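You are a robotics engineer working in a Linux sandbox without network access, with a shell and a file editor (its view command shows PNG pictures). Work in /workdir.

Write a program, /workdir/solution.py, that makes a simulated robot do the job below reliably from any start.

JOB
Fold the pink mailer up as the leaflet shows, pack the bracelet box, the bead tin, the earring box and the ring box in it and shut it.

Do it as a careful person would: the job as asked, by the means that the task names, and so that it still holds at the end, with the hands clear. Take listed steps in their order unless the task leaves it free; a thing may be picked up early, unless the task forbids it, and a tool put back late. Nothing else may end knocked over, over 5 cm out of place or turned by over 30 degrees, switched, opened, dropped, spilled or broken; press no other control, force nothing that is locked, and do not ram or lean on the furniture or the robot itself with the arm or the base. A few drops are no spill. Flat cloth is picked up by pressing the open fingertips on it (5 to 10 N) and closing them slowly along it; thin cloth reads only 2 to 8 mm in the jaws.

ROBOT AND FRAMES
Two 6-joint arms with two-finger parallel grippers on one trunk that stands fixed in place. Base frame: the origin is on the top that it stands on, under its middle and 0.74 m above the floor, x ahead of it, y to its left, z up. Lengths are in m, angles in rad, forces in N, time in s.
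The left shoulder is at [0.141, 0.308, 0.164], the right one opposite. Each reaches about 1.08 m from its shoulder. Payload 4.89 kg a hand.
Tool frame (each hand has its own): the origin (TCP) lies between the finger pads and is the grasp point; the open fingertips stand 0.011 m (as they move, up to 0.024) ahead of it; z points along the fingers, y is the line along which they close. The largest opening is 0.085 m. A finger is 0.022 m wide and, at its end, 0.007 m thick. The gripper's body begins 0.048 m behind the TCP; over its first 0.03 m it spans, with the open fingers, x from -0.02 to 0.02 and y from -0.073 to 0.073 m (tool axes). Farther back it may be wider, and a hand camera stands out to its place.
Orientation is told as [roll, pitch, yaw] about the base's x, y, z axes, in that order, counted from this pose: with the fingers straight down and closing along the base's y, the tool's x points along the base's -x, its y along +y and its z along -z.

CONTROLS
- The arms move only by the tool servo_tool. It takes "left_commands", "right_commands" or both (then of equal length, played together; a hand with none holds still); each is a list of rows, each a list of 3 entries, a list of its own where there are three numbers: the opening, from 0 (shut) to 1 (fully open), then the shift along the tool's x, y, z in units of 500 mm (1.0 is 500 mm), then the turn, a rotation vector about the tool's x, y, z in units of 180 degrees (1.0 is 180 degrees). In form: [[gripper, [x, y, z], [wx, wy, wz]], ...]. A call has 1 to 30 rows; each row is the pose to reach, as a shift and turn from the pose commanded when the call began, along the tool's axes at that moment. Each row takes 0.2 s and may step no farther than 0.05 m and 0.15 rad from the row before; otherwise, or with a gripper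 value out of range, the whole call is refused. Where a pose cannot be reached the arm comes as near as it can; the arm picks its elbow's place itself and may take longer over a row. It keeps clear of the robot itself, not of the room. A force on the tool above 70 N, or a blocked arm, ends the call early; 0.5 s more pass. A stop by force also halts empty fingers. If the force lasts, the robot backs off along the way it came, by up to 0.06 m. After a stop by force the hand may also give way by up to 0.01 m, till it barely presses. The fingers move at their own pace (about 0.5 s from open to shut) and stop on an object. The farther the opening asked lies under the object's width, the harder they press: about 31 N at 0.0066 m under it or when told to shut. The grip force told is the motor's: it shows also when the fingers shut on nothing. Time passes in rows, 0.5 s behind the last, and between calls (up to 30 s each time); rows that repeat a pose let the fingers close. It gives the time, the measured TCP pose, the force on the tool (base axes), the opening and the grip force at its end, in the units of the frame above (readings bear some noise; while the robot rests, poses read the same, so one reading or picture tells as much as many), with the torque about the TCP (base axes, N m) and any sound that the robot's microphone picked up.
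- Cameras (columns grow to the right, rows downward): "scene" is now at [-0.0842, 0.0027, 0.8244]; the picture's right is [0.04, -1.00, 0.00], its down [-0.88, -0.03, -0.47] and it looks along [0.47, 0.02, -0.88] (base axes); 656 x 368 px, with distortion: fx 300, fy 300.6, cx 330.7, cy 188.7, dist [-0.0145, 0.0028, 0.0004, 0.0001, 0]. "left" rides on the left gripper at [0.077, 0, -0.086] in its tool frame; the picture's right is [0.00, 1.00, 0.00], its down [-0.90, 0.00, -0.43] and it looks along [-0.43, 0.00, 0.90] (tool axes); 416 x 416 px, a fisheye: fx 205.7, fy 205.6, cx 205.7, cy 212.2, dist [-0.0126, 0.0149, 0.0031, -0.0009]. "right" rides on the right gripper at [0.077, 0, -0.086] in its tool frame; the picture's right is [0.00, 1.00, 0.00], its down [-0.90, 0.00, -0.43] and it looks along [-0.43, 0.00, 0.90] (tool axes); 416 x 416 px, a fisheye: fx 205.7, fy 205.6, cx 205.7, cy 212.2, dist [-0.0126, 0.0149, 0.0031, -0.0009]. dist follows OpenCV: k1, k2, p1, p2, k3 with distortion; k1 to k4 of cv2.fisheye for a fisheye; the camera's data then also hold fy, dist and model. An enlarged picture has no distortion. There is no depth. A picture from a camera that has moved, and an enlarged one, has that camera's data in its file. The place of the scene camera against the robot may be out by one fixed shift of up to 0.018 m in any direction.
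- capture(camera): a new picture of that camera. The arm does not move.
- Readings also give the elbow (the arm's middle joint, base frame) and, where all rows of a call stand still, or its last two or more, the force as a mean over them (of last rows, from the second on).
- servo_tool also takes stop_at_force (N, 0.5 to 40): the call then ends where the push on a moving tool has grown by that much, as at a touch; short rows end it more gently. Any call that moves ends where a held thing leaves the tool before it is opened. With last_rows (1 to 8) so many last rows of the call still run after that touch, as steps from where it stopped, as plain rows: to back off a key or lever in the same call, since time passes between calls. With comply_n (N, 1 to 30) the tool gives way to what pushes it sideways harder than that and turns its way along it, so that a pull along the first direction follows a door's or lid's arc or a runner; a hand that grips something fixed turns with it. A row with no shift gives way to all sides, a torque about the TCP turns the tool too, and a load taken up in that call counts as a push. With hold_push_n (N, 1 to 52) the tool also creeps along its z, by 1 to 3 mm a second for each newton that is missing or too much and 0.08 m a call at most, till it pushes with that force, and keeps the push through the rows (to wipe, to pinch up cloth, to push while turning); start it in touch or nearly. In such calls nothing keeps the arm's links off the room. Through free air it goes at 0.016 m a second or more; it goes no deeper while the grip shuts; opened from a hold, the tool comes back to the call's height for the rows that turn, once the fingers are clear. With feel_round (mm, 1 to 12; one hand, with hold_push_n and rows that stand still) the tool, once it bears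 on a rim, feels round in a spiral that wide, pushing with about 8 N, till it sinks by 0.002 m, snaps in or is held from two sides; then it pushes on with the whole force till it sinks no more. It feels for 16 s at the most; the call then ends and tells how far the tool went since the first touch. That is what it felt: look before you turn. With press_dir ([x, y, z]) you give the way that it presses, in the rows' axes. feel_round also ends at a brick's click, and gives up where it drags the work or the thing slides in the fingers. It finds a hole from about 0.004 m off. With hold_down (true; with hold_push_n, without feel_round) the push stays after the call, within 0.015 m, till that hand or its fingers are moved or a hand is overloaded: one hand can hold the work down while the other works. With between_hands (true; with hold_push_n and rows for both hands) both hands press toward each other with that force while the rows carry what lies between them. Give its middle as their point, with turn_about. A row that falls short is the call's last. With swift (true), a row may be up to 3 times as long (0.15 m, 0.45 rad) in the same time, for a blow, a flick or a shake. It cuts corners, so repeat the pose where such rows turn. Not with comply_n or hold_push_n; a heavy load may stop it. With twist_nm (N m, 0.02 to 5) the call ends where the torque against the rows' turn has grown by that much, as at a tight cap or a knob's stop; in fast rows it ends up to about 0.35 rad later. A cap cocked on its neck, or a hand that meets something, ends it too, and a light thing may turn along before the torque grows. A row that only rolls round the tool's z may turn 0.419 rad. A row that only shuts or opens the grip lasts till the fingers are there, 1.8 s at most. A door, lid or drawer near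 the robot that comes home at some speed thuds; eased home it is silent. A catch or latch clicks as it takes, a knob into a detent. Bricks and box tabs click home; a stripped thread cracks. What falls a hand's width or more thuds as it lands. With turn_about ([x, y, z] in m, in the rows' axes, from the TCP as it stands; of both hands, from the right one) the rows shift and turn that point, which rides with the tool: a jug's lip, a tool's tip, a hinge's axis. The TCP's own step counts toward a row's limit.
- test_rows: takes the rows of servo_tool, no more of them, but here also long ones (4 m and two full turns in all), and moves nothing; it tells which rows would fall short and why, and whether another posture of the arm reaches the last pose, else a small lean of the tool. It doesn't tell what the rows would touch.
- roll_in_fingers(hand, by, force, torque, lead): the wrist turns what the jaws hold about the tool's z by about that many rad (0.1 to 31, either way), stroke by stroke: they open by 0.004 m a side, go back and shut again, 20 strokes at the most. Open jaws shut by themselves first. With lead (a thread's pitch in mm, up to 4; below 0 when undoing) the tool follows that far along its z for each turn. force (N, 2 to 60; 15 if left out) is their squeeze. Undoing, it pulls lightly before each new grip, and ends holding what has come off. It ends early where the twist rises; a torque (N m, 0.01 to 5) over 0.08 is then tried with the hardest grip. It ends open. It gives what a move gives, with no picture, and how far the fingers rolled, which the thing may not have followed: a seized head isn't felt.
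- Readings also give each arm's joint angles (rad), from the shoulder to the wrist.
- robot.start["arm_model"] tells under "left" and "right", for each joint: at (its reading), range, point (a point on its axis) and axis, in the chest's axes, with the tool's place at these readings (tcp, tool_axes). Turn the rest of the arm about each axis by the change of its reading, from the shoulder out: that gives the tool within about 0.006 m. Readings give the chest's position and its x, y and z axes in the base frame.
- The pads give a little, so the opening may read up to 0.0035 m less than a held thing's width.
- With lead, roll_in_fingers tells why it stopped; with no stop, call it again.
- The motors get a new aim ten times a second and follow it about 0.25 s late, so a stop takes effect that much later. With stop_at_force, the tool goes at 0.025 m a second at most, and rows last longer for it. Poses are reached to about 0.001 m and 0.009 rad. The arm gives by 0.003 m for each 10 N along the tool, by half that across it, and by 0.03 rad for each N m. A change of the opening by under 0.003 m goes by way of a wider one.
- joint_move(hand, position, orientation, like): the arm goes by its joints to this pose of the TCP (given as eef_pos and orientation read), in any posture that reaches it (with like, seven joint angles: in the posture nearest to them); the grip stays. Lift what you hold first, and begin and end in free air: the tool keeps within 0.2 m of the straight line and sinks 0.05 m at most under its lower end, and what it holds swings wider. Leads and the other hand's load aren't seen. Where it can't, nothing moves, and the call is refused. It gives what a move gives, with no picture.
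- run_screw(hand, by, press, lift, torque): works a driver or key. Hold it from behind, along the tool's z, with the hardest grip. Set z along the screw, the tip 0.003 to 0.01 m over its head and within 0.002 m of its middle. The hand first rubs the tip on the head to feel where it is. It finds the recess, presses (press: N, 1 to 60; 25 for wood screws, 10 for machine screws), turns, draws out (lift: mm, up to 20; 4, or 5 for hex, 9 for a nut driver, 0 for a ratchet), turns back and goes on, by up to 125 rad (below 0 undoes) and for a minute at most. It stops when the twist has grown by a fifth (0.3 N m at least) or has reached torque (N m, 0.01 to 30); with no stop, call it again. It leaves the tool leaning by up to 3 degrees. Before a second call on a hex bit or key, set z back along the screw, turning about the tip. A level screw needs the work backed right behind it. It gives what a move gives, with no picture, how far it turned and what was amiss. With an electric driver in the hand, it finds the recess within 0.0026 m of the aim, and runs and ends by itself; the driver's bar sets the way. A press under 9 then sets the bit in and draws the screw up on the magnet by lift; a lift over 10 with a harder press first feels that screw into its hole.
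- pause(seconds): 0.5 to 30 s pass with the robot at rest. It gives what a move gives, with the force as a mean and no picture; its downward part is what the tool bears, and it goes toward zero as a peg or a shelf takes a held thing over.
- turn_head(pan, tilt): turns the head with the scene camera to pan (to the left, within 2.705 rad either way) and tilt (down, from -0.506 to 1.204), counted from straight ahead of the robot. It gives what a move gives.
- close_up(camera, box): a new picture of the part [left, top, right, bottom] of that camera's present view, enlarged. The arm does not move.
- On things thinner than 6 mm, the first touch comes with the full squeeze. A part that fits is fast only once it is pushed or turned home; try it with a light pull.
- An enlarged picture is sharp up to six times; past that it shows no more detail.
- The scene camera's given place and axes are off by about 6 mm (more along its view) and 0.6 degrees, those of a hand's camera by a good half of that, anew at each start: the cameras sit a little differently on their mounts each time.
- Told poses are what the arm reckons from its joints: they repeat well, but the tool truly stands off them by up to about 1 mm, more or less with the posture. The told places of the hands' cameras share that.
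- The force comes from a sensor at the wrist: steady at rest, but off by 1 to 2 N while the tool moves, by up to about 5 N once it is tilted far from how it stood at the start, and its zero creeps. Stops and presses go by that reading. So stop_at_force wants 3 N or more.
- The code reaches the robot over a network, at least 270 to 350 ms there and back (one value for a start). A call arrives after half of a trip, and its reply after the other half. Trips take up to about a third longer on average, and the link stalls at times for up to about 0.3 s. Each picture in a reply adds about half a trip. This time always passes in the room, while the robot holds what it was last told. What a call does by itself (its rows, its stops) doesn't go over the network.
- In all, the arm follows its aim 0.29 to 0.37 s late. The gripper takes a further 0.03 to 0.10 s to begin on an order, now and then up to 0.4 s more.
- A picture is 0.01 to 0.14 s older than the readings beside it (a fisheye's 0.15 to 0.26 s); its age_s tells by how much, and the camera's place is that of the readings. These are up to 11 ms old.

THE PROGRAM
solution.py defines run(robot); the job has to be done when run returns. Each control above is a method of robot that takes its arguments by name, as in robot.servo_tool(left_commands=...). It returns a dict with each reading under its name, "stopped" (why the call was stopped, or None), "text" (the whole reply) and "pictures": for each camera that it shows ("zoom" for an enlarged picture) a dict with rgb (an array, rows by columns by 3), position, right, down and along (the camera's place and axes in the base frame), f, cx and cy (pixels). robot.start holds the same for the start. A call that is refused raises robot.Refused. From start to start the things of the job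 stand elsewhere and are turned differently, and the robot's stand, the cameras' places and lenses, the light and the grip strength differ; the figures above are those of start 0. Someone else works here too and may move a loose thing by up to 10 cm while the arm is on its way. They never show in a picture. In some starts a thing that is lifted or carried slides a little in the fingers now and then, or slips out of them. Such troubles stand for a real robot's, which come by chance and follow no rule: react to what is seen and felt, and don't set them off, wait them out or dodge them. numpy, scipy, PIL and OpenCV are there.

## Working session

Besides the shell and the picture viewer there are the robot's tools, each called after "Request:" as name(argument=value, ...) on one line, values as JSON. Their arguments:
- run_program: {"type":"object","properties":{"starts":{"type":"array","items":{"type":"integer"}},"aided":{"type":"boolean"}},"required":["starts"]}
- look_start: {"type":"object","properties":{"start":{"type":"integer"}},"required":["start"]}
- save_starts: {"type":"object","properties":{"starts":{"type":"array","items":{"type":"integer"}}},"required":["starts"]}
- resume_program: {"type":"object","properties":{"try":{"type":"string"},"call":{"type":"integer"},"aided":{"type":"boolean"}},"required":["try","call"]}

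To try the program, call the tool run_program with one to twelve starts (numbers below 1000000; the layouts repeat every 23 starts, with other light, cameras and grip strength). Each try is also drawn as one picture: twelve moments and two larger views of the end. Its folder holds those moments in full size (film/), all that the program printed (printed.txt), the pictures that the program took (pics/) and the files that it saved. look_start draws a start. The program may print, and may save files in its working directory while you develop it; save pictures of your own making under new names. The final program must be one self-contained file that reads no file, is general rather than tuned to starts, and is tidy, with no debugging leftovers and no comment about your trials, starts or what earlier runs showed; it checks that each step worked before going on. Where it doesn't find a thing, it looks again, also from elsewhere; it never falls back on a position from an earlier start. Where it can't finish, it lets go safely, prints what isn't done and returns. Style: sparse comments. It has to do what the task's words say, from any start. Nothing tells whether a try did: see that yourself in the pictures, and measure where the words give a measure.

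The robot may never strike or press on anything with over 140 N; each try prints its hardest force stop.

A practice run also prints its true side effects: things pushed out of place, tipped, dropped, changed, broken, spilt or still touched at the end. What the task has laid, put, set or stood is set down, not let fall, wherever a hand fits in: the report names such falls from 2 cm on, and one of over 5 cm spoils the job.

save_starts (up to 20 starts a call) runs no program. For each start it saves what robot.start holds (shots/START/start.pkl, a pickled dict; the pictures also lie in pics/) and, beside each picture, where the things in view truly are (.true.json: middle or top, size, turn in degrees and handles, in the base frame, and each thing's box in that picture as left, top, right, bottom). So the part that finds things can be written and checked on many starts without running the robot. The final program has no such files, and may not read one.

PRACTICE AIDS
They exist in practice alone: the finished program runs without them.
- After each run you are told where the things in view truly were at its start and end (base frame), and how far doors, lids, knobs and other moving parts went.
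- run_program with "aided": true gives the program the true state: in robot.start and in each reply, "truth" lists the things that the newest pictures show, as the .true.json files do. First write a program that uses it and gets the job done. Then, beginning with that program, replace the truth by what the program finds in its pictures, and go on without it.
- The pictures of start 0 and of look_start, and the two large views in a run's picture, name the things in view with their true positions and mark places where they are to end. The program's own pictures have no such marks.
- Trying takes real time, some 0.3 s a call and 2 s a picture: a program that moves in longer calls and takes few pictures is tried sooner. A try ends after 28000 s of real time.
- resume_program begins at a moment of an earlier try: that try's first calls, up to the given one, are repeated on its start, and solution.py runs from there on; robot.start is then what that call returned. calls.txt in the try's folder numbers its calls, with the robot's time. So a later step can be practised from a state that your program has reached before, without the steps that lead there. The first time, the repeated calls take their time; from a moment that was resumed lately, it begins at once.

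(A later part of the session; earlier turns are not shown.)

```bash
cd /workdir; cat src/d_steps.py
```

```text
# What the hands do, in the mailer's frame. A flap's strokes are written with x pointing outward.

class Stroke:
    """Poses that are played in rows of the given length. The kind tells what is done besides.
    During: the part of the task's shapes that the card goes through meanwhile."""

    def __init__(self, step, poses, kind=None, during=(0, None)):
        self.step, self.poses, self.kind, self.during = step, poses, kind, during


class Way:
    """The strokes of one hand."""

    def __init__(self, *strokes):
        self.strokes = strokes
        self.poses = [p for stroke in strokes for p in stroke.poses]

    def mapped(self, change):
        return Way(*[Stroke(s.step, [change(p) for p in s.poses], s.kind, s.during) for s in self.strokes])

    def placed(self, place):
        return self.mapped(lambda p: p.placed(place))

    def mirrored(self, sx=1, sy=1):
        return self.mapped(lambda p: p.mirrored(sx, sy))


def face(x, z, lean, camera, opening=51, roll=0, yaw=0):
    """Fingers with their narrow sides toward the card, placed by the lower edge of those sides."""
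    R = ry(lean) @ rz(yaw) @ rx(roll)
    return Pose(np.array([x, 0, z]) + 11 * R[:, 0], R @ tool(camera), opening)


def against(point, normal, R, opening=0):
    """Fingers that touch a plane at this point, with the edge or corner that gets there first."""
    side = np.clip(8 * np.asarray(normal) @ R[:, :2], -1, 1)
    return Pose(point + R[:, :2] @ (side * (11, 7 + opening / 2)), R, opening)


def behind(crease, radius, angle, lean, camera, opening=51, aside=0, sway=0):
    """Fingers on the outside of a flap that stands at this angle."""
    return against((crease + radius * cos(angle), aside, radius * sin(angle)), (sin(angle), 0, -cos(angle)),
                   rx(-sway) @ tool(camera, lean, 0), opening)


def touching(x, y, z, R, opening=0):
    """Fingers with their lowest corner at the height z."""
    return Pose((x, y, z + np.abs(R[2, :2]) @ (11, 7 + opening / 2)), R, opening)


def catch(crease, length, camera, slack, raised):
    """One finger lifts the flap's edge by friction, the other gets under it, and both follow it up.
    A flap that is raised already is met from outside."""
    x = crease + length

    def walk(dx, roll, yaw):
        return face(x + dx + 30 * sin(abs(yaw)), 30 * sin(roll), 0, camera, 51, roll, yaw)

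    rise = []
    for height, lean in ((10, 3), (16, 9), (24, 15), (34, 21), (46, 25), (0.5 * length + 12, 25), (0.7 * length + 4, 25)):
        angle = np.degrees(np.arcsin(min(height, 0.7 * length + 4) / length))
        radius = length - 1.2 - slack * (angle / 45) ** 1.3
        rise.append(face(crease + radius * cos(angle) + 1.57 - 6 * sin(lean), radius * sin(angle) - 6 * cos(lean),
                         lean, camera, yaw=-3))
    lift = 2 * [walk(-1.2, 0, 3)] + [walk(-1.3, 3, 3)] + 2 * [walk(-1.5, 6, 3)] + [walk(-1.4, 6, 0)] + 2 * [walk(-1.5, 6, -3)]
    if raised:
        first = [Stroke(30, [rise[2].shifted(20).back(60), rise[2].shifted(20)], None, (0, 1)), Stroke(10, rise[2:5], None, (0, 2))]
    else:
        first = [Stroke(40, [walk(-14, 0, 3).at(60), walk(-14, 0, 3).at(5)], None, (0, 1)), Stroke(10, lift + rise[:5], 'edge', (0, 2))]
    return first + [Stroke(14, rise[5:], None, (1, 4))]


FRONT_OVER, BACK_OVER = 148, 149


def front_way(x, camera, raised):
    swing = [behind(56, 48, a, 25, camera) for a in (62, 90, 118, 134, FRONT_OVER)]
    return Way(*catch(56, 61.7, camera, 0, raised), Stroke(10, swing, 'set'),
               Stroke(25, [face(50, 56, 25, camera), face(72, 100, 25, camera)])).placed((x, 0, -90))


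def back_way(x, camera, lean, raised):
    """Lifts the lid by its edge, slides down behind it and presses the wall over. The other hand bends the lid back."""
    def at(*poses):
        return [behind(56, r, a, lean, camera, aside=np.clip(x, -25, 25) - x) for r, a in poses]

    swing = [behind(56, r, a, 25, camera) for r, a in ((214, 58), (212, 72), (212, 86), (208, 102))]
    return Way(*catch(56, 228.6, camera, 6, raised), Stroke(20, swing[:2], None, (3, 6)), Stroke(25, swing[2:], None, (5, 7)),
               Stroke(20, at((150, 102), (48, 104)), None, (6, 7)), Stroke(10, at((48, 120)), None, (6, 8)),
               Stroke(4, at((48, 126), (46, BACK_OVER)), 'set', (7, 9)),
               Stroke(20, at((50, 100), (85, 38), (140, 26)), None, (9, 10))).placed((np.clip(x, -25, 25), 0, 90))


def ear_way(camera, first, last, end):
    """For the right back ear. The hand leans one way at first, to pass the wing, and another at last."""
    a, b = (Pose((0, 0, 0), tool(camera, *lean)) for lean in (first, last))

    def tip(x, y, u=0):
        return a.toward(b, u).shifted(x, y, 15)

    return Way(Stroke(30, [tip(160, 88).back(60), tip(160, 88), tip(126, 86)]),
               Stroke(12, [tip(119, 55), tip(104, 25, 0.4), tip(78, 17, 0.8), tip(54, end, 1)], 'set'),
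               Stroke(20, [tip(70, 26, 1).back(25), tip(70, 26, 1).back(90)]))


def outer_way(camera, raised):
    return Way(*catch(85.8, 129.9, camera, 14, raised), Stroke(14, [behind(85.8, 108, a, 25, camera) for a in (60, 76, 92)]),
               Stroke(25, [behind(85.8, r, a, 25, camera) for r, a in ((110, 72), (150, 66))]))


def jaw(x, z, opening, lean, camera):
    """Jaws across the side wall, placed by the inner finger's tip."""
    return Pose(np.array([x, 0, z]) + opening / 2 * ry(lean) @ X, tool(camera, lean, 0), opening)


def inner_way(camera):
    """The jaws close from an inward lean, so that the inner pad lifts the tabs along the floor to their slots."""
    shut = Pose((83.3, 0, 24), tool(camera))
    closing = [jaw(*a, camera) for a in ((52, 32, 44, -12), (56.5, 22, 38, -12), (66, 22, 26, -8.5), (73.5, 22, 16, -4), (78.5, 22, 9, -1))]
    return Way(Stroke(25, [jaw(x, z, 50, 25, camera) for x, z in ((238, 105), (212, 62), (165, 58))]),
               Stroke(15, [jaw(x, z, 50, 25, camera) for x, z in ((120, 80), (95, 92))]),
               Stroke(10, [jaw(72, 92, 50, 25, camera), jaw(50, 72, 42, 25, camera)]),
               Stroke(8, [jaw(52, 50, 36, 15, camera)]), Stroke(4, closing + 3 * [shut]), Stroke(3, [shut.at(9)]),
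               Stroke(20, 2 * [shut.opened(22).at(20)], 'locked'), Stroke(30, [shut.opened(22).at(100)]))


HINGE = np.array([0, 56, 62.9])
LID, HELD_LID = 109.6, -10


def on_lid(lid, along, tuck=0, beyond=0):
    """A point on the middle line of the lid or its tuck. The lid is upright at 0 and shut at 90."""
    return HINGE + along * rx(lid) @ Z + beyond * rx(lid + tuck) @ Z


def wing_way(camera, lean):
    """One finger sweeps the wing round to the front, then the jaws squeeze it against the lid."""
    def at(x, front, rear):
        tip = HINGE + (x, -(front + rear) / 2, 70)
        return Pose(tip, tool(camera, lean, 0), front - rear).turned(rx(HELD_LID), HINGE)

    return Way(Stroke(30, [at(122, -30, -40).back(70), at(122, -30, -40), at(122, -18, -30)]),
               Stroke(10, [at(118, 10, -20), at(106, 30, -20), at(88, 38, -20), at(70, 38, -20), at(60, 32, -16)]),
               Stroke(8, [at(60, 15, -8)] + 3 * [at(60, 4, -3)]),
               Stroke(25, [at(64, 30, -14), at(100, 45, -14).back(20), at(100, 45, -14).back(80)]))


def tuck_way(lid, camera, x, aside):
    """Takes the tuck loosely between the jaws and bends it forward while the lid goes back."""
    def at(lid, tuck, opening, beyond=13):
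        return Pose(on_lid(lid, LID, tuck, beyond) + x * X, rx(lid + tuck) @ tool(camera, aside, 0), opening)

    return Way(Stroke(25, [at(lid, 0, 60, 85), at(lid, 0, 60)]), Stroke(12, [at(lid, 0, 5)]),
               Stroke(10, [at(lid + u * (-55 - lid), 95 * u, 5) for u in np.linspace(0, 1, 6)[1:]]),
               Stroke(20, [at(-45, 70, 30), at(-40, 62, 40, 90)]))


def lid_way(lid, camera):
    """The front finger swings the lid forward and runs on over the tuck. The jaws then steer the corner home."""
    def push(lid, lean, off=0):
        return against(on_lid(lid, 95) + (0.85 + off) * rx(lid) @ Y, rx(lid) @ Y, rx(lean) @ tool(camera), 40)

    def astride(lid, tuck, lean, grip=38, opening=None):
        front, normal, across = on_lid(lid, LID, tuck, grip) + 0.85 * rx(lid + tuck) @ Y, rx(lid) @ Y, rx(lean) @ Y
        opening = opening or ((HINGE - front) @ normal + 0.85) / (across @ normal)
        return Pose(front + opening / 2 * across, rx(lean) @ tool(camera), opening)

    def heel(lid, along, lean, opening):
        return Pose(on_lid(lid, along) + 0.85 * rx(lid) @ Y - opening / 2 * rx(lean) @ Y, rx(lean) @ tool(camera), opening)

    swing = [push(a, np.interp(a, (-20, 0, 20, 44), (-25, -20, -12, 0))) for a in (lid + 10, 0, 20) if lid < a < 44] + [push(44, 0)]
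    first = push(lid, np.interp(lid, (-20, 44), (-30, 0)), 35)
    return Way(Stroke(30, [first.back(70), first]), Stroke(12, swing),
               Stroke(8, [astride(42, 50, 0, 0, 40), astride(40, 62, 0, 38, 45)]),
               Stroke(5, [astride(40, 85, 3, 38, 56), astride(41, 116, 8, 38, 43), astride(54, 116, 18, 38, 43),
                          astride(68, 112, 24, 35, 43)]),
               Stroke(6, [heel(73, 80, 12, 43), heel(82, 80, 0, 43), heel(92, 80, 0, 43)], 'set'),
               Stroke(25, [heel(90, 80, 0, 43).shifted(z=75)]))


class Thing:
    """Something to pack: its width between the jaws, length and height, and its spot in the box.
    at: its x, y, yaw and the height of its foot, while it is known to lie outside."""

    def __init__(self, name, size, spot, tilt, symmetry):
        self.name, self.size, self.spot, self.tilt, self.symmetry = name, size, np.array(spot), tilt, symmetry
        self.grip, self.round = size[2] - (10 if tilt else 14), symmetry < 90
        circle = [(cos(a), sin(a)) for a in range(0, 360, 18)]
        self.outline = np.array(circle if self.round else rectangle(-1, 1, -1, 1)) * size[:2] / 2
        self.at, self.packed = None, False

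    def points(self):
        return to_base(level(filled(self.outline, 10), self.at[3] + self.size[2] - 3), self.at)

    def picks(self, pitch):
        x, y, yaw, z = self.at
        return [Pose((x, y, z + self.grip), rz(yaw + turn) @ rx(pitch) @ tool(-90), self.size[0] + 18)
                for turn in range(0, 360, self.symmetry)]

    def put(self, pitch):
        """The lower things go in tilted, which keeps the finger's heel over the side wall."""
        tip = self.spot + self.size[0] / 2 * sin(abs(self.tilt)) * Z + self.grip * ry(self.tilt) @ Z
        return Pose(tip, ry(self.tilt) @ rx(pitch) @ tool(-90), self.size[0] - 7)


def goods():
    return [Thing('bracelet box', (47, 77, 20), (-38, 0, 1.7), 10, 180), Thing('bead tin', (56, 56, 22), (33, 0, 1.7), -10, 30),
            Thing('earring box', (52, 52, 22), (-33, 0, 21.7), 0, 90), Thing('ring box', (42, 42, 21), (33, 0, 23.7), 0, 90)]


def shove_way(camera, lean, by):
    """Pushes the flat mailer to its left, at the back ear, which is in line with its weight."""
    def tip(x, z):
        return touching(x, 63, z, tool(camera, lean, 90))

    return Way(Stroke(40, [tip(115, 5).back(70), tip(115, 5)]),
               Stroke(8, [tip(152, 0), tip(142 - by, 0)], 'table'), Stroke(30, [tip(146 - by, 1), tip(146 - by, 5).back(70)]))


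class Press:
    """The other hand holds the base down."""
    push = 22

    def __init__(self, x, y, camera, lean, toward, side=1):
        self.pose = touching(x, y, 0, tool(camera, lean, toward)).mirrored(side)
        self.poses = [self.pose, self.pose.back(95)]


class Brace:
    """The other hand stands on a back ear and draws the back wall upright by it."""

    def __init__(self, camera, lean, toward, side):
        self.R, self.side = tool(camera, lean, toward), side
        self.poses = [self.at(92, -4), self.at(72, 0).back(55)]

    def at(self, wall, above):
        y, z = 56 + 58.6 * cos(wall) - 20 * sin(wall), 0.9 + 58.6 * sin(wall) + 20 * cos(wall)
        return touching(83.5, y, z + above, self.R).mirrored(self.side)


class Rest:
    """The other hand stands with both fingertips on a side wall."""
    push = 16

    def __init__(self, lean, side):
        R = tool(0, lean, 0)
        self.pose = Pose((86.7, -8, 63.7) + 7.5 * ry(lean) @ X, R, 50).mirrored(side)
        self.poses = [self.pose, self.pose.back(60)]


class Clamp:
    """The other hand has the lid and its tuck between the fingers, near a corner."""

    def __init__(self, lid, camera, side):
        self.upright = Pose(HINGE + (52, 0, 99), tool(camera, 20, 0)).mirrored(side)
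        self.open = self.at(lid).opened(64).back(6)
        self.poses = [self.at(HELD_LID), self.open.back(75)]

    def at(self, lid):
        return self.upright.turned(rx(lid), HINGE)


class Pinch:
    """A hand has the front wall between its fingers."""

    def __init__(self, x, camera, lean):
        self.x, self.R = x, tool(camera, lean, 0)
        self.poses = [self.at(90), self.at(78).opened(34).back(70)]

    def at(self, wall):
        return Pose((self.x, -56 - 28 * cos(wall), 0.9 + 28 * sin(wall)), rx(90 - wall) @ self.R)


GRIPS = [Pinch(x, camera, lean) for camera in (0, 180) for x, lean in ((0, 0), (30, 7), (-30, -7), (45, 22), (-45, -22))]


class Task:
    """A piece of work: the ways to do it, the other hand's holds, the shapes that the card takes and is left in.
    It is done when the first crease of the shape after has that share of its angle."""

    def __init__(self, name, ways, holds, shapes, after, share=0.65):
        self.name, self.ways, self.holds, self.shapes, self.after = name, ways, holds, shapes, after
        self.crease = next(iter(after))
        self.least = share * after[self.crease]

    def done(self, shape):
        return shape.get(self.crease, 0) >= self.least


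class Packing:
    def __init__(self, thing):
        self.name, self.thing, self.after = thing.name, thing, {}

    def done(self, shape):
        return self.thing.packed


def locked(shape, side):
    return ('tabs', side) in shape


def wall_tasks(shape):
    behind_front = [Press(0, 34, *a) for a in ((90, 22, 90), (90, 6, 90), (30, 25, 60), (150, 25, 120), (-90, 26, 90))]
    before_back = [Press(x, y, -90, lean, toward) for x in (0, 35, -35)
                   for y, lean, toward in ((-11, 20, -90), (-8, 24, -60), (-8, 24, -120), (-14, 17, -45), (-14, 17, -135))]
    fronts = [front_way(x, camera, shape.get('front', 0) > 30).mirrored(s) for x in (0, 44, -44) for camera in (0, 180) for s in (1, -1)]
    backs = [back_way(x, camera, lean, shape.get('back', 0) > 14).mirrored(s)
             for x in (0, 25, -25, 45, -45) for camera, lean in ((0, 34), (180, 44)) for s in (1, -1)]
    lids = [{'back': a} for a in (12, 28, 45, 62, 82, 104)] + [{'back': a, 'lid': 100 - a} for a in (126, 150)]
    return [Task('front wall', fronts, behind_front, [{'front': a} for a in (12, 28, 45, 90, 140)], {'front': 88}),
            Task('back wall', backs, before_back, lids + [{'back': 88, 'lid': -32}], {'back': 80, 'lid': -32})]


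def side_tasks(shape, s):
    side = 'right ' if s > 0 else 'left '
    aside = [Pinch(-45 * s, camera, -22 * s) for camera in (0, 180)] + [Pinch(-30 * s, camera, 0) for camera in (0, 180)]
    aside += [Press(-25, -3, 180, 15, 180, s), Press(-15, 0, -135, 20, -150, s)]
    backs = [ear_way(*a, 28).mirrored(s) for a in ((-45, (38, 0), (25, -50)), (-90, (48, 0), (18, -40)))]
    fronts = [ear_way(camera, (lean, 0), (lean, 0), 23).mirrored(s, -1) for lean in (18, 32) for camera in (90, -90)]
    outers = [outer_way(camera, shape.get(('outer', s), 0) > 18).mirrored(s) for camera in (0, 180)]
    steady = aside[:4] + [Rest(22, -s)] if locked(shape, -s) else [Brace(0, 12, -45, -s), Brace(-40, 18, -45, -s)]
    rolled = {(part, s): 90 for part in ('tabs', 'inner', 'top', 'outer', 'front ear', 'back ear')}
    return [Task(side + 'back ear', backs, aside, [{('back ear', s): -20}], {('back ear', s): 87}, 0.55),
            Task(side + 'front ear', fronts, aside, [{('front ear', s): -20}], {('front ear', s): 87}, 0.55),
            Task(side + 'outer wall', outers, aside, [{('outer', s): a} for a in (15, 40, 65, 90)], {('outer', s): 46}, 0.6),
            Task(side + 'inner wall', [inner_way(-90).mirrored(s)], steady, [{('outer', s): 90}], {**rolled, 'front': 90, 'back': 90})]


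def lid_angle(shape):
    """How far the lid leans forward, seen from where its hinge is in the finished box."""
    end = outlines({**shape, 'back': max(shape.get('back', 0), 86)})['lid'][2] - HINGE
    return atan2(-end[1], end[2])


def closing_tasks(lid, things):
    pinches = [Pinch(45 * s, camera, 22 * s) for s in (1, -1) for camera in (0, 180)]
    rests = [Rest(22, s) for s in (1, -1)]
    wings = [Task(side + ' wing', [wing_way(camera, 40).mirrored(s) for camera in (0, 180)], [Clamp(lid, camera, -s) for camera in (0, 180)],
                  [{'back': 90, 'lid': HELD_LID, ('wing', s): a} for a in (0, 90)], {('wing', s): 90, 'lid': -23})
             for side, s in (('right', 1), ('left', -1))]
    tucks = [tuck_way(lid, camera, x, 0.6 * x) for x in (0, 25, -25) for camera in (0, 180)]
    tuck = Task('tuck', tucks, rests + pinches, [{'lid': -50, 'tuck': 90}], {'tuck': 45, 'lid': -30}, 0.55)
    shut = Task('lid', [lid_way(lid, camera) for camera in (0, 180)], rests, [{'lid': 0}, {'lid': 45}], {'lid': 90, 'tuck': 90}, 0.92)
    return wings + [tuck] + [Packing(thing) for thing in things] + [shut]


def open_steps(shape, things):
    """What is still to do, in the leaflet's order. The order within a step is free."""
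    (front, back), right, left = wall_tasks(shape), side_tasks(shape, 1), side_tasks(shape, -1)
    closing = closing_tasks(lid_angle(shape), things)
    steps = [[front], [back], right[:2] + left[:2], [left[2], right[2]], [left[3], right[3]], closing[:2]]
    steps = [[task for task in step if not task.done(shape)] for step in steps + [[task] for task in closing[2:]]]
    return [step for step in steps if step]
```

```bash
cd /workdir; cat src/e_plan.py src/h_job.py
```

```text
# Where the mailer has to lie for a piece of work, and how it gets there.

FIXED_BALLS = np.vstack([POST_BALLS[:18], *PEDESTAL.values()])
FIXED_RADII = np.concatenate([POST_RADII[:18], PEDESTAL_RADII, PEDESTAL_RADII])
PARKS = {hand: [Pose((radius, 0, 360), tool(160)).placed((*ARM_BASE[:2], turn)).mirrored(1, s) for turn, radius in (
    (0, 330), (0, 480), (25, 500), (-35, 330), (-25, 480), (-70, 280), (-110, 280), (-138, 300), (-138, 400),
    (60, 330), (135, 330), (160, 360))]
    for hand, s in zip(HANDS, (-1, 1))}
ASIDE, REGRIP, LIFTED = 5, 400, 115


def spread(points, places):
    return (rz(places[:, 2])[:, None] @ points[..., None])[..., 0] + (places * (1, 1, 0))[:, None]


def rim(shapes):
    points = np.vstack([dense(outline, 30) for shape in shapes for outline in outlines(shape).values()])
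    outward = np.argsort(-np.hypot(points[:, 0], points[:, 1]))
    return points[outward[np.unique(np.round(points[outward] / 22 + (0, 0, 0.35)), axis=0, return_index=True)[1]]]


def thinned(poses):
    kept = poses[:1]
    for pose in poses[1:-1]:
        if max(np.linalg.norm(pose.tip - kept[-1].tip), np.abs(pose.R - kept[-1].R).max() * 350) > 30:
            kept.append(pose)
    return kept + poses[1:][-1:]


class Planner:
    def __init__(self, clutter, table, things):
        """clutter: points on what stands on the table. table: its sides, as rows of (nx, ny, offset) with n inward."""
        self.clutter, self.table, self.things = clutter, table, things
        self.update()

    def update(self):
        self.points = np.vstack([self.clutter] + [thing.points() for thing in self.things if thing.at is not None])
        self.cloud = Cloud(self.points)

    def inside_table(self, points):
        return (points[..., :2] @ self.table[:, :2].T - self.table[:, 2]).min((-1, -2))

    def card_room(self, shapes, places, sliding=False):
        points = rim(shapes)
        points = points[sliding | (points[:, 2] > 8) | (np.abs(points[:, :2]).max(1) < 60)]
        room = self.inside_table(spread(np.array(rectangle(-70, 70, -56, 56)) @ np.eye(3)[:2], places))
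        raised = points[:, 2] > 8
        for part in np.array_split(np.arange(len(places)), len(places) // 400 + 1):
            part = part[room[part] > -20]
            P = spread(points, places[part])
            room[part] = np.minimum(room[part], self.cloud.room(P, 8))
            if raised.any():
                room[part] = np.minimum(room[part], gaps(P[:, raised], np.zeros(raised.sum()), FIXED_BALLS, FIXED_RADII))
        return room

    def arm_room(self, hand, poses, places, card):
        """For each place, the arm's least room at these poses, its joint angles and its balls."""
        R = rz(places[:, 2])[:, None] @ np.array([p.R for p in poses])
        q = inverse(hand, spread(np.array([p.tcp for p in poses]), places).reshape(-1, 3), R.reshape(-1, 3, 3))
        B = balls(hand, q, np.tile([p.opening for p in poses], len(places)))
        room = np.fmin(own_room(hand, q, B), self.cloud.room(B[:, OUTBOARD:], RADII[OUTBOARD:]) - 3)
        q, B = q.reshape(len(places), -1, 6), B.reshape(len(places), len(poses), -1, 3)
        room = room.reshape(len(places), -1).min(1)
        ok = room > -20
        local = (B[ok, :, :LINKS] - (places[ok] * (1, 1, 0))[:, None, None]) @ rz(places[ok, 2])[:, None]
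        room[ok] = np.minimum(room[ok], card.room(local, RADII[:LINKS]).min(1) - 6)
        return room, q, B

    def rate_packing(self, thing, shape, places):
        """For each place, the best room for fetching and putting, and the (hand, pick, pitch) that gives it."""
        card = Cloud(rim([shape]))
        others = Cloud(np.vstack([t.points() for t in self.things if t is not thing and t.at is not None]
                                   + [self.clutter[self.clutter[:, 2] > thing.at[3] + thing.grip - 2]]))
        limit = np.minimum(self.card_room([shape], places), 25)
        best, choice = np.full(len(places), -20.), [None] * len(places)
        for hand, pitch in ((hand, pitch) for pitch in (8, 0, 20, 32) for hand in HANDS):
            put = thing.put(pitch)
            room = np.minimum(limit, self.arm_room(hand, [put, put.at(LIFTED)], places, card)[0])
            for pick in thing.picks(pitch):
                q = joints(hand, [pick, pick.at(LIFTED)])
                B = balls(hand, q, pick.opening)
                fetch = min(own_room(hand, q, B).min(), others.room(B[0, OUTBOARD:], RADII[OUTBOARD:]) + 12)
                i = np.flatnonzero(np.minimum(room, fetch) > best + 2)
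                local = (B - (places[i] * (1, 1, 0))[:, None, None]) @ rz(places[i, 2])[:, None]
                both = np.minimum(np.minimum(room[i], fetch), card.room(local).min(1) - 8)
                for k in np.flatnonzero(both > best[i] + 2):
                    best[i[k]], choice[i[k]] = both[k], (hand, pick, pitch)
        return best, choice

    def rate(self, task, shape, places, hands=HANDS):
        """For each place, the best room for the task and the (hand, way, hold) that gives it."""
        if isinstance(task, Packing):
            return self.rate_packing(task.thing, shape, places)
        shapes = [shape] + [{**shape, **s} for s in task.shapes]
        card = functools.cache(lambda *during: Cloud(rim(shapes[slice(*during)])))
        limit = np.minimum(self.card_room(shapes, places), 25)
        best, choice = np.full(len(places), -20.), [None] * len(places)
        for hand in hands:
            todo = np.flatnonzero(limit > best)
            if not len(todo):
                break
            holding = [self.arm_room(OTHER[hand], hold.poses, places[todo], card(0, None)) for hold in task.holds]
            cap = np.minimum(limit[todo], np.max([h[0] for h in holding], 0))
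            for way in task.ways:
                room, B = cap.copy(), []
                if way.strokes[1].kind == 'edge':
                    room = np.minimum(room, self.inside_table(spread(way.poses[0].tip[None], places[todo])) + 30)
                i = np.flatnonzero(room > best[todo] + 2)
                roll = np.zeros((len(i), 0))
                for stroke in sorted(way.strokes, key=lambda s: len(s.poses)):
                    if len(i):
                        found = self.arm_room(hand, thinned(stroke.poses), places[todo[i]], card(*stroke.during))
                        room[i] = np.minimum(room[i], found[0])
                        roll = np.column_stack([roll, found[1][..., 5]])
                        keep = (room[i] > best[todo[i]] + 2) & (np.ptp(roll, axis=1) < 200)
                        i, roll, B = i[keep], roll[keep], [b[keep] for b in B + [found[2]]]
                for hold, (held, _, H) in zip(task.holds, holding) if len(i) else ():
                    both = np.minimum(room[i], held[i])
                    for part in B:
                        k = np.flatnonzero(both > best[todo[i]] + 2)
                        both[k] = np.minimum(both[k], room_between(part[k], H[i[k], :1]).min(1))
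                    for k in np.flatnonzero(both > best[todo[i]] + 2):
                        best[todo[i[k]]], choice[todo[i[k]]] = both[k], (hand, way, hold)
        return best, choice

    def carries(self, shape, place):
        """Places that the mailer can be slid to: the places, their costs, and a function that gives the legs of the way."""
        size = np.array([29, 29, 45])
        index = grid(*map(np.arange, size))
        places = place + (index - size // 2) * (20, 20, 10)
        home = len(places) // 2
        room = np.full(len(places), -999.)
        near = (np.hypot(*(places - place)[:, :2].T) < 285) & (np.hypot(places[:, 0], places[:, 1]) > 100) & (places[:, 0] > -20)
        room[near] = self.card_room([shape], places[near], True)
        room[home] = max(room[home], -20)
        free = np.flatnonzero(room >= min(3, room[home] - 1))
        places, room, start, n = places[free], room[free], np.searchsorted(free, home), len(free)
        a, b = cKDTree(index[free]).query_pairs(1.01, np.inf, output_type='ndarray').T
        length = np.linalg.norm((places[a] - places[b]) * (1, 1, 2), axis=1)
        holders, card, edges = [(hand, grip) for hand in HANDS for grip in GRIPS], Cloud(rim([shape])), []
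        for k, (hand, grip) in enumerate(holders, 1):
            pose = grip.at(shape['front']).opened(34)
            arm, q, _ = self.arm_room(hand, [pose], places, card)
            tight = np.minimum(arm, np.maximum(room, 0) + 3)
            ok = (np.minimum(arm[a], arm[b]) >= 1) & (np.abs(q[a, 0, 5] - q[b, 0, 5]) < 90)
            weight = length * (1 + 2 * np.clip(1 - np.minimum(tight[a], tight[b]) / 20, 0, 1))
            edges.append((weight[ok], a[ok] + k * n, b[ok] + k * n))
            ends = np.flatnonzero(arm >= 1)
            ends = ends[self.arm_room(hand, [pose.back(70)], places[ends], card)[0] >= 1]
            edges.append((np.full(len(ends), REGRIP / 2), ends, ends + k * n))
        weight, a, b = map(np.concatenate, zip(*edges))
        cost, before = sparse.csgraph.dijkstra(sparse.coo_matrix((weight, (a, b)), 2 * [n * (len(holders) + 1)]), False, start, True)

        def legs(i):
            nodes = [i]
            while nodes[0] != start:
                nodes.insert(0, before[nodes[0]])
            return [(*holders[k - 1], places[np.array(list(run)) % n]) for k, run in itertools.groupby(nodes, lambda j: j // n) if k]

        cost[start] = np.inf
        return places, cost[:n], legs

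    def new_place(self, steps, shape, place):
        """The legs of a carry to a near place that suits the first task and as many of the next ones as it can."""
        first = steps[0][0]
        places, cost, legs = self.carries(shape, place)
        order = np.argsort(cost)[:np.isfinite(cost).sum()]
        good, room = order[:0], np.full(len(places), 25.)
        for part in np.array_split(order, len(order) // 400 + 1):
            room[part] = self.rate(first, shape, places[part])[0]
            good = np.append(good, part[room[part] > -4])
            if (room[good] > 8).sum() > 150 or (room[good] > 6).any() and cost[part[-1]] > cost[order[0]] + 600:
                break
        if not len(good):
            raise Failed('found no place for the ' + first.name)
        count, left, later = np.zeros(len(places)), good, dict(shape)
        for step in steps:
            suits = np.array([self.rate(task, later, places[left])[0] > 5 for task in step])
            count[left] += suits.sum(0)
            left = left[suits.all(0)]
            if not len(left):
                break
            for task in step:
                later.update(task.after)
        best = good[np.argmax(25 * np.minimum(room[good], 14) + 90 * count[good] - 0.5 * cost[good])]
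        *way, (hand, grip, path) = legs(best)
        if room[best] < 12:
            near = places[best] + grid((0, -7, 7), (0, -7, 7), (0, -3.5, 3.5))
            holding = self.arm_room(hand, [grip.at(shape['front']).opened(34)], near, Cloud(rim([shape])))[0]
            sliding = np.minimum(holding, self.card_room([shape], near, True))
            path[-1] = near[np.argmax(np.where(sliding >= min(1, sliding[0]), self.rate(first, shape, near)[0], -99))]
        return way + [(hand, grip, path)]

    def shove(self, task, shape, place):
        """The hand and the way that push the flat mailer to where the task has most room, or None."""
        steps = np.array([s * by for by in range(12, 80, 8) for s in (1, -1)])
        places = np.array([(*to_base((-by, 0, 0), place)[:2], place[2]) for by in steps])
        lying = self.card_room([{}], np.vstack([places, place]), True)
        room = np.minimum(self.rate(task, shape, places)[0], np.where(lying[:-1] > min(0, lying[-1] - 3), 25, -20))
        card = Cloud(rim([{}]))
        for i in np.argsort(0.02 * np.abs(steps) - np.minimum(room, 12))[:(room > 0).sum()]:
            ways = [shove_way(camera, lean, abs(steps[i])).mirrored(np.sign(steps[i])) for camera in (90, -90) for lean in (20, 35)]
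            rooms = {(hand, way): self.arm_room(hand, way.poses, place[None], card)[0][0] for hand in HANDS for way in ways}
            if max(rooms.values()) > 0:
                return *max(rooms, key=rooms.get), places[i]
        return None


# The job.

CARD = 1.7
SETTING_TIME = 9
TRIES = 5


class Moved(Failed):
    """Something is no longer where it was seen."""


class Job(Eyes):
    def __init__(self, robot):
        super().__init__(robot)
        self.task, self.busy = None, []

    def hold_down(self, hand, hold):
        pose = hold.pose.placed(self.place)
        self.move(hand, [pose.back(7)])
        self.move(hand, [pose.back(-1)], 5)
        self.call('servo_tool', hold_push_n=hold.push, hold_down=True, **{hand + '_commands': 5 * [[pose.opening / 85, [0] * 3, [0] * 3]]})
        self.aim[hand] = self.pose(hand).opened(pose.opening)
        if np.linalg.norm(self.aim[hand].tip - pose.tip) > 7:
            raise Failed('the %s hand finds nothing to hold down' % hand)

    def brace(self, hand, hold):
        wall = min(self.shape['back'], 88)
        self.move(hand, [hold.at(wall, 4).placed(self.place)], 25)
        poses = [hold.at(wall + u * (92 - wall), -1 - 3 * u * u) for u in np.linspace(0, 1, 5)]
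        self.move(hand, [p.placed(self.place) for p in poses], 3)

    def grip(self, hand, pose, what, width, step):
        self.move(hand, 3 * [pose], step)
        if not -2.5 < self.pose(hand).opening - width < 3.3:
            raise Failed('the %s hand missed the %s' % (hand, what))

    def take_wall(self, hand, grip):
        pose = grip.at(self.shape['front']).placed(self.place)
        self.move(hand, [pose.opened(34)], 25)
        self.grip(hand, pose, 'front wall', CARD + 1.3, 10)

    def take_lid(self, hand, hold):
        lid = lid_angle(self.shape)
        self.move(hand, [hold.at(lid).opened(64).back(6).placed(self.place)], 25)
        self.grip(hand, hold.at(lid).placed(self.place), 'lid', CARD + 1.3, 10)
        self.move(hand, [hold.at(a).placed(self.place) for a in np.linspace(lid, HELD_LID, 6)], 10)

    def let_go(self, hand, hold):
        if isinstance(hold, (Press, Rest)):
            pose = hold.pose.placed(self.place)
            self.move(hand, [pose.back(5), hold.poses[1].placed(self.place)])
        elif isinstance(hold, Brace):
            self.move(hand, [self.aim[hand].back(8), self.aim[hand].back(60)])
        elif isinstance(hold, Clamp):
            self.move(hand, 2 * [self.aim[hand].opened(64)], 25)
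            self.move(hand, [self.aim[hand].back(85)], 25)
        else:
            self.move(hand, 2 * [self.aim[hand].opened(30)], 30)
            self.move(hand, [self.aim[hand].back(70)], 30)

    def feel_table(self, hand):
        """Presses on the flat card under the fingers. Returns how much higher the table is than the arm reckons."""
        touch = touching(*self.aim[hand].tip[:2], 0, self.aim[hand].R, self.aim[hand].opening)
        self.move(hand, 2 * [touch.shifted(z=-1)], 10)
        return self.pose(hand).tip[2] - touch.tip[2] - CARD + 0.2

    def feel_edge(self, hand, touch):
        """How far a flat flap's edge lies from where the pose touch expects it."""
        out = (touch.tip - self.aim[hand].tip) * (1, 1, 0)
        out /= np.linalg.norm(out)
        z = self.feel_table(hand) + 0.3
        for start in (4, 10):
            outside = touch.shifted(*((1.2 + start) * out))
            self.move(hand, [self.aim[hand].at(6), outside.at(6), outside.at(z), outside.at(z)], 20)
            if self.pose(hand).tip[2] < z + 0.9:
                break
        free = self.force(hand)
        for d in np.arange(start - 1, -8, -1):
            self.move(hand, [touch.shifted(*((1.2 + d) * out)).at(z)])
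            push = (self.force(hand) - free) @ out
            if push > 1.4:
                return (d + push / 4) * out + z * Z
        raise Failed('felt no edge')

    def follow(self, hand, strokes, repeats=2, clicks=0):
        """Plays the strokes. Returns how many clicks were heard."""
        offset = np.zeros(3)
        for i, stroke in enumerate(strokes):
            if stroke.kind == 'edge':
                offset = self.feel_edge(hand, stroke.poses[0])
            elif stroke.kind == 'table':
                offset = (self.feel_table(hand) + 0.1) * Z
                self.move(hand, [self.aim[hand].shifted(z=7), stroke.poses[0].shifted(z=6)], 20)
            clicks += self.move(hand, [p.shifted(*offset) for p in stroke.poses], stroke.step).count('click')
            if stroke.kind == 'set':
                self.call('pause', seconds=SETTING_TIME)
            elif stroke.kind == 'locked' and clicks < 2 and repeats:
                self.move(hand, [self.aim[hand].at(45)], 15)
                return self.follow(hand, strokes[i - 3:], repeats - 1, clicks)
        return clicks

    def perform(self, task, hand, way, hold):
        helper = OTHER[hand]
        held, above = (p.placed(self.place) for p in hold.poses)
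        first = way.poses[0].placed(self.place)
        self.reach(helper, above, [held])
        if not self.travel(hand, first, self.obstacles()):
            self.reach(hand, first)
            self.reach(helper, above)
        if not self.confirm(HANDS):
            raise Moved('the mailer has moved')
        self.busy = HANDS
        if isinstance(hold, (Press, Rest)):
            self.hold_down(helper, hold)
        elif isinstance(hold, Brace):
            self.brace(helper, hold)
        elif isinstance(hold, Clamp):
            self.take_lid(helper, hold)
        else:
            self.take_wall(helper, hold)
        if self.follow(hand, way.placed(self.place).strokes) and task.crease not in CREASES:
            self.shape.update(task.after)
        self.let_go(helper, hold)

    def carry(self, hand, grip, path):
        """Slides the mailer along the path by its front wall."""
        along = [grip.at(self.shape['front']).placed(place) for place in path]
        self.reach(hand, along[0].opened(34).back(70), along, path)
        if not self.confirm([hand]):
            raise Moved('the mailer has moved')
        self.busy = [hand]
        self.take_wall(hand, grip)
        self.move(hand, [p.shifted(z=3) for p in [self.aim[hand]] + along[1:]] + along[-1:], 30, 6)
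        self.place = path[-1]
        self.let_go(hand, grip)

    def shove(self, hand, way, goal):
        self.reach(hand, way.poses[0].placed(self.place), way.placed(self.place).poses)
        if not self.confirm([hand]):
            raise Moved('the mailer has moved')
        self.busy = [hand]
        self.follow(hand, way.placed(self.place).strokes)
        self.place = goal

    def set_down(self, hand, thing, pose, spare):
        """Lowers the held thing till it bears and lets it go. False if that is too far above the pose."""
        self.move(hand, [pose.at(LIFTED), pose.at(85)], 25)
        for force in (4, 10):
            self.move(hand, [pose.shifted(z=-3)], 5, stop_at_force=force)
            if self.aim[hand].tip[2] < pose.tip[2] + spare:
                self.move(hand, 3 * [self.aim[hand].opened(thing.size[0] + 8)], 20)
                self.load = None
                self.move(hand, [self.aim[hand].back(16), self.aim[hand].back(30).at(LIFTED)], 25)
                return True
        self.move(hand, [pose.at(LIFTED)], 25)
        return False

    def pack(self, thing, hand, pick, pitch):
        put, seen = thing.put(pitch), thing.at
        self.reach(hand, pick.at(LIFTED), [pick, put.placed(self.place), put.placed(self.place).at(LIFTED)])
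        if not self.spot(thing, self.view(hand), seen[None]):
            raise Failed('the %s is no longer to be seen' % thing.name)
        if np.abs(thing.at - seen)[:2].max() > 15 or not thing.round and abs(wrap(thing.at[2] - seen[2], thing.symmetry)) > 20:
            raise Failed('the %s has moved' % thing.name)
        pick = max(thing.picks(pitch), key=lambda p: np.sum(p.R * pick.R))
        self.busy = [hand]
        self.move(hand, [pick.at(70), pick.shifted(z=thing.size[2])])
        self.move(hand, [pick], 10, stop_at_force=8)
        thing.at = None
        self.planner.update()
        if self.aim[hand].tip[2] > pick.tip[2] + 4:
            raise Failed('the fingers do not get round the ' + thing.name)
        pick = pick.opened(put.opening)
        self.grip(hand, pick, thing.name, thing.size[0] - 1.5, 20)
        self.load = hand, thing, pick
        self.move(hand, [pick.at(LIFTED)], 25)
        self.busy = []
        self.reach(hand, put.placed(self.place).at(LIFTED))
        if self.pose(hand).opening < thing.size[0] - 5:
            self.load = None
            raise Failed('the %s slipped from the fingers' % thing.name)
        if not self.confirm([hand]):
            raise Moved('the mailer has moved')
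        thing.packed = self.set_down(hand, thing, put.placed(self.place), 58 - thing.spot[2] - thing.size[2])
        if not thing.packed:
            raise Failed('the %s does not go in' % thing.name)

    def back_off(self):
        """Frees the hands from whatever they were at. A held thing goes back where it came from."""
        if self.load:
            hand, thing, pick = self.load
            self.reach(hand, pick.at(LIFTED))
            self.set_down(hand, thing, pick, 60)
        for hand in self.busy:
            self.aim[hand] = self.pose(hand)
            if self.reply[hand + '_grasp_force'] > 5 and self.aim[hand].opening > 0.5:
                self.move(hand, 2 * [self.aim[hand].opened(min(self.aim[hand].opening + 20, 85))], 20)
            self.move(hand, [self.aim[hand].back(np.clip(100 - self.aim[hand].tip[2], 20, 80))], 15)
        self.busy = []

    def make_room(self, steps):
        if self.shape.get('front', 0) > 45:
            for leg in self.planner.new_place(steps, self.shape, self.place):
                self.carry(*leg)
                self.busy = []
                self.locate()
        elif shove := self.planner.shove(steps[0][0], self.shape, self.place):
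            self.shove(*shove)
            self.busy = []
            self.locate()

    def choose(self, step):
        """The first task of the step that has room where the mailer lies, else the one with most: (room, task, choice)."""
        options = []
        for task in step:
            room, choice = self.planner.rate(task, self.shape, self.place[None])
            options.append((room[0], task, choice[0]))
            if room[0] >= 2:
                break
        return max(options, key=lambda option: option[0])

    def advance(self, steps):
        """Has one go at the next task."""
        self.find_things()
        room, task, choice = self.choose(steps[0])
        for enough in (2, -3):
            if room < enough:
                self.make_room(steps)
                steps = open_steps(self.shape, self.things)
                room, task, choice = self.choose(steps[0])
        if room < -10:
            raise Failed('no room for the ' + task.name)
        if isinstance(task, Packing):
            self.pack(task.thing, *choice)
        else:
            self.task = task
            self.perform(task, *choice)
        self.busy = []

    def begin(self):
        self.call('turn_head', pan=0, tilt=1.2)
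        self.play({hand: in_steps([self.aim[hand], self.aim[hand].at(380)], 40) for hand in HANDS})
        for tries in range(TRIES, 0, -1):
            try:
                self.survey([{}])
                return self.calibrate()
            except Failed as trouble:
                if tries == 1:
                    raise
                print('Looking again:', trouble)

    def work(self):
        self.begin()
        tries = collections.Counter()
        while steps := open_steps(self.shape, self.things):
            name, self.task = ', '.join(task.name for task in steps[0]), None
            tries[name] += 1
            if tries[name] > TRIES:
                raise Failed('the %s would not go' % name)
            try:
                self.advance(steps)
            except Moved as trouble:
                print('Looking again:', trouble)
                self.back_off()
                self.survey([self.shape])
                self.task = None
            except (Failed, self.robot.Refused) as trouble:
                print('Trying again:', trouble)
                self.back_off()
            self.locate(self.task)


def run(robot):
    job = Job(robot)
    try:
        job.work()
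        print('The mailer is folded, packed and shut.')
    except (Failed, robot.Refused) as trouble:
        print('Stopped: %s. Not done: %s.' % (trouble, ', '.join(t.name for step in open_steps(job.shape, job.things) for t in step)))
    with contextlib.suppress(Failed, robot.Refused):
        job.back_off()
        job.park_both()
```

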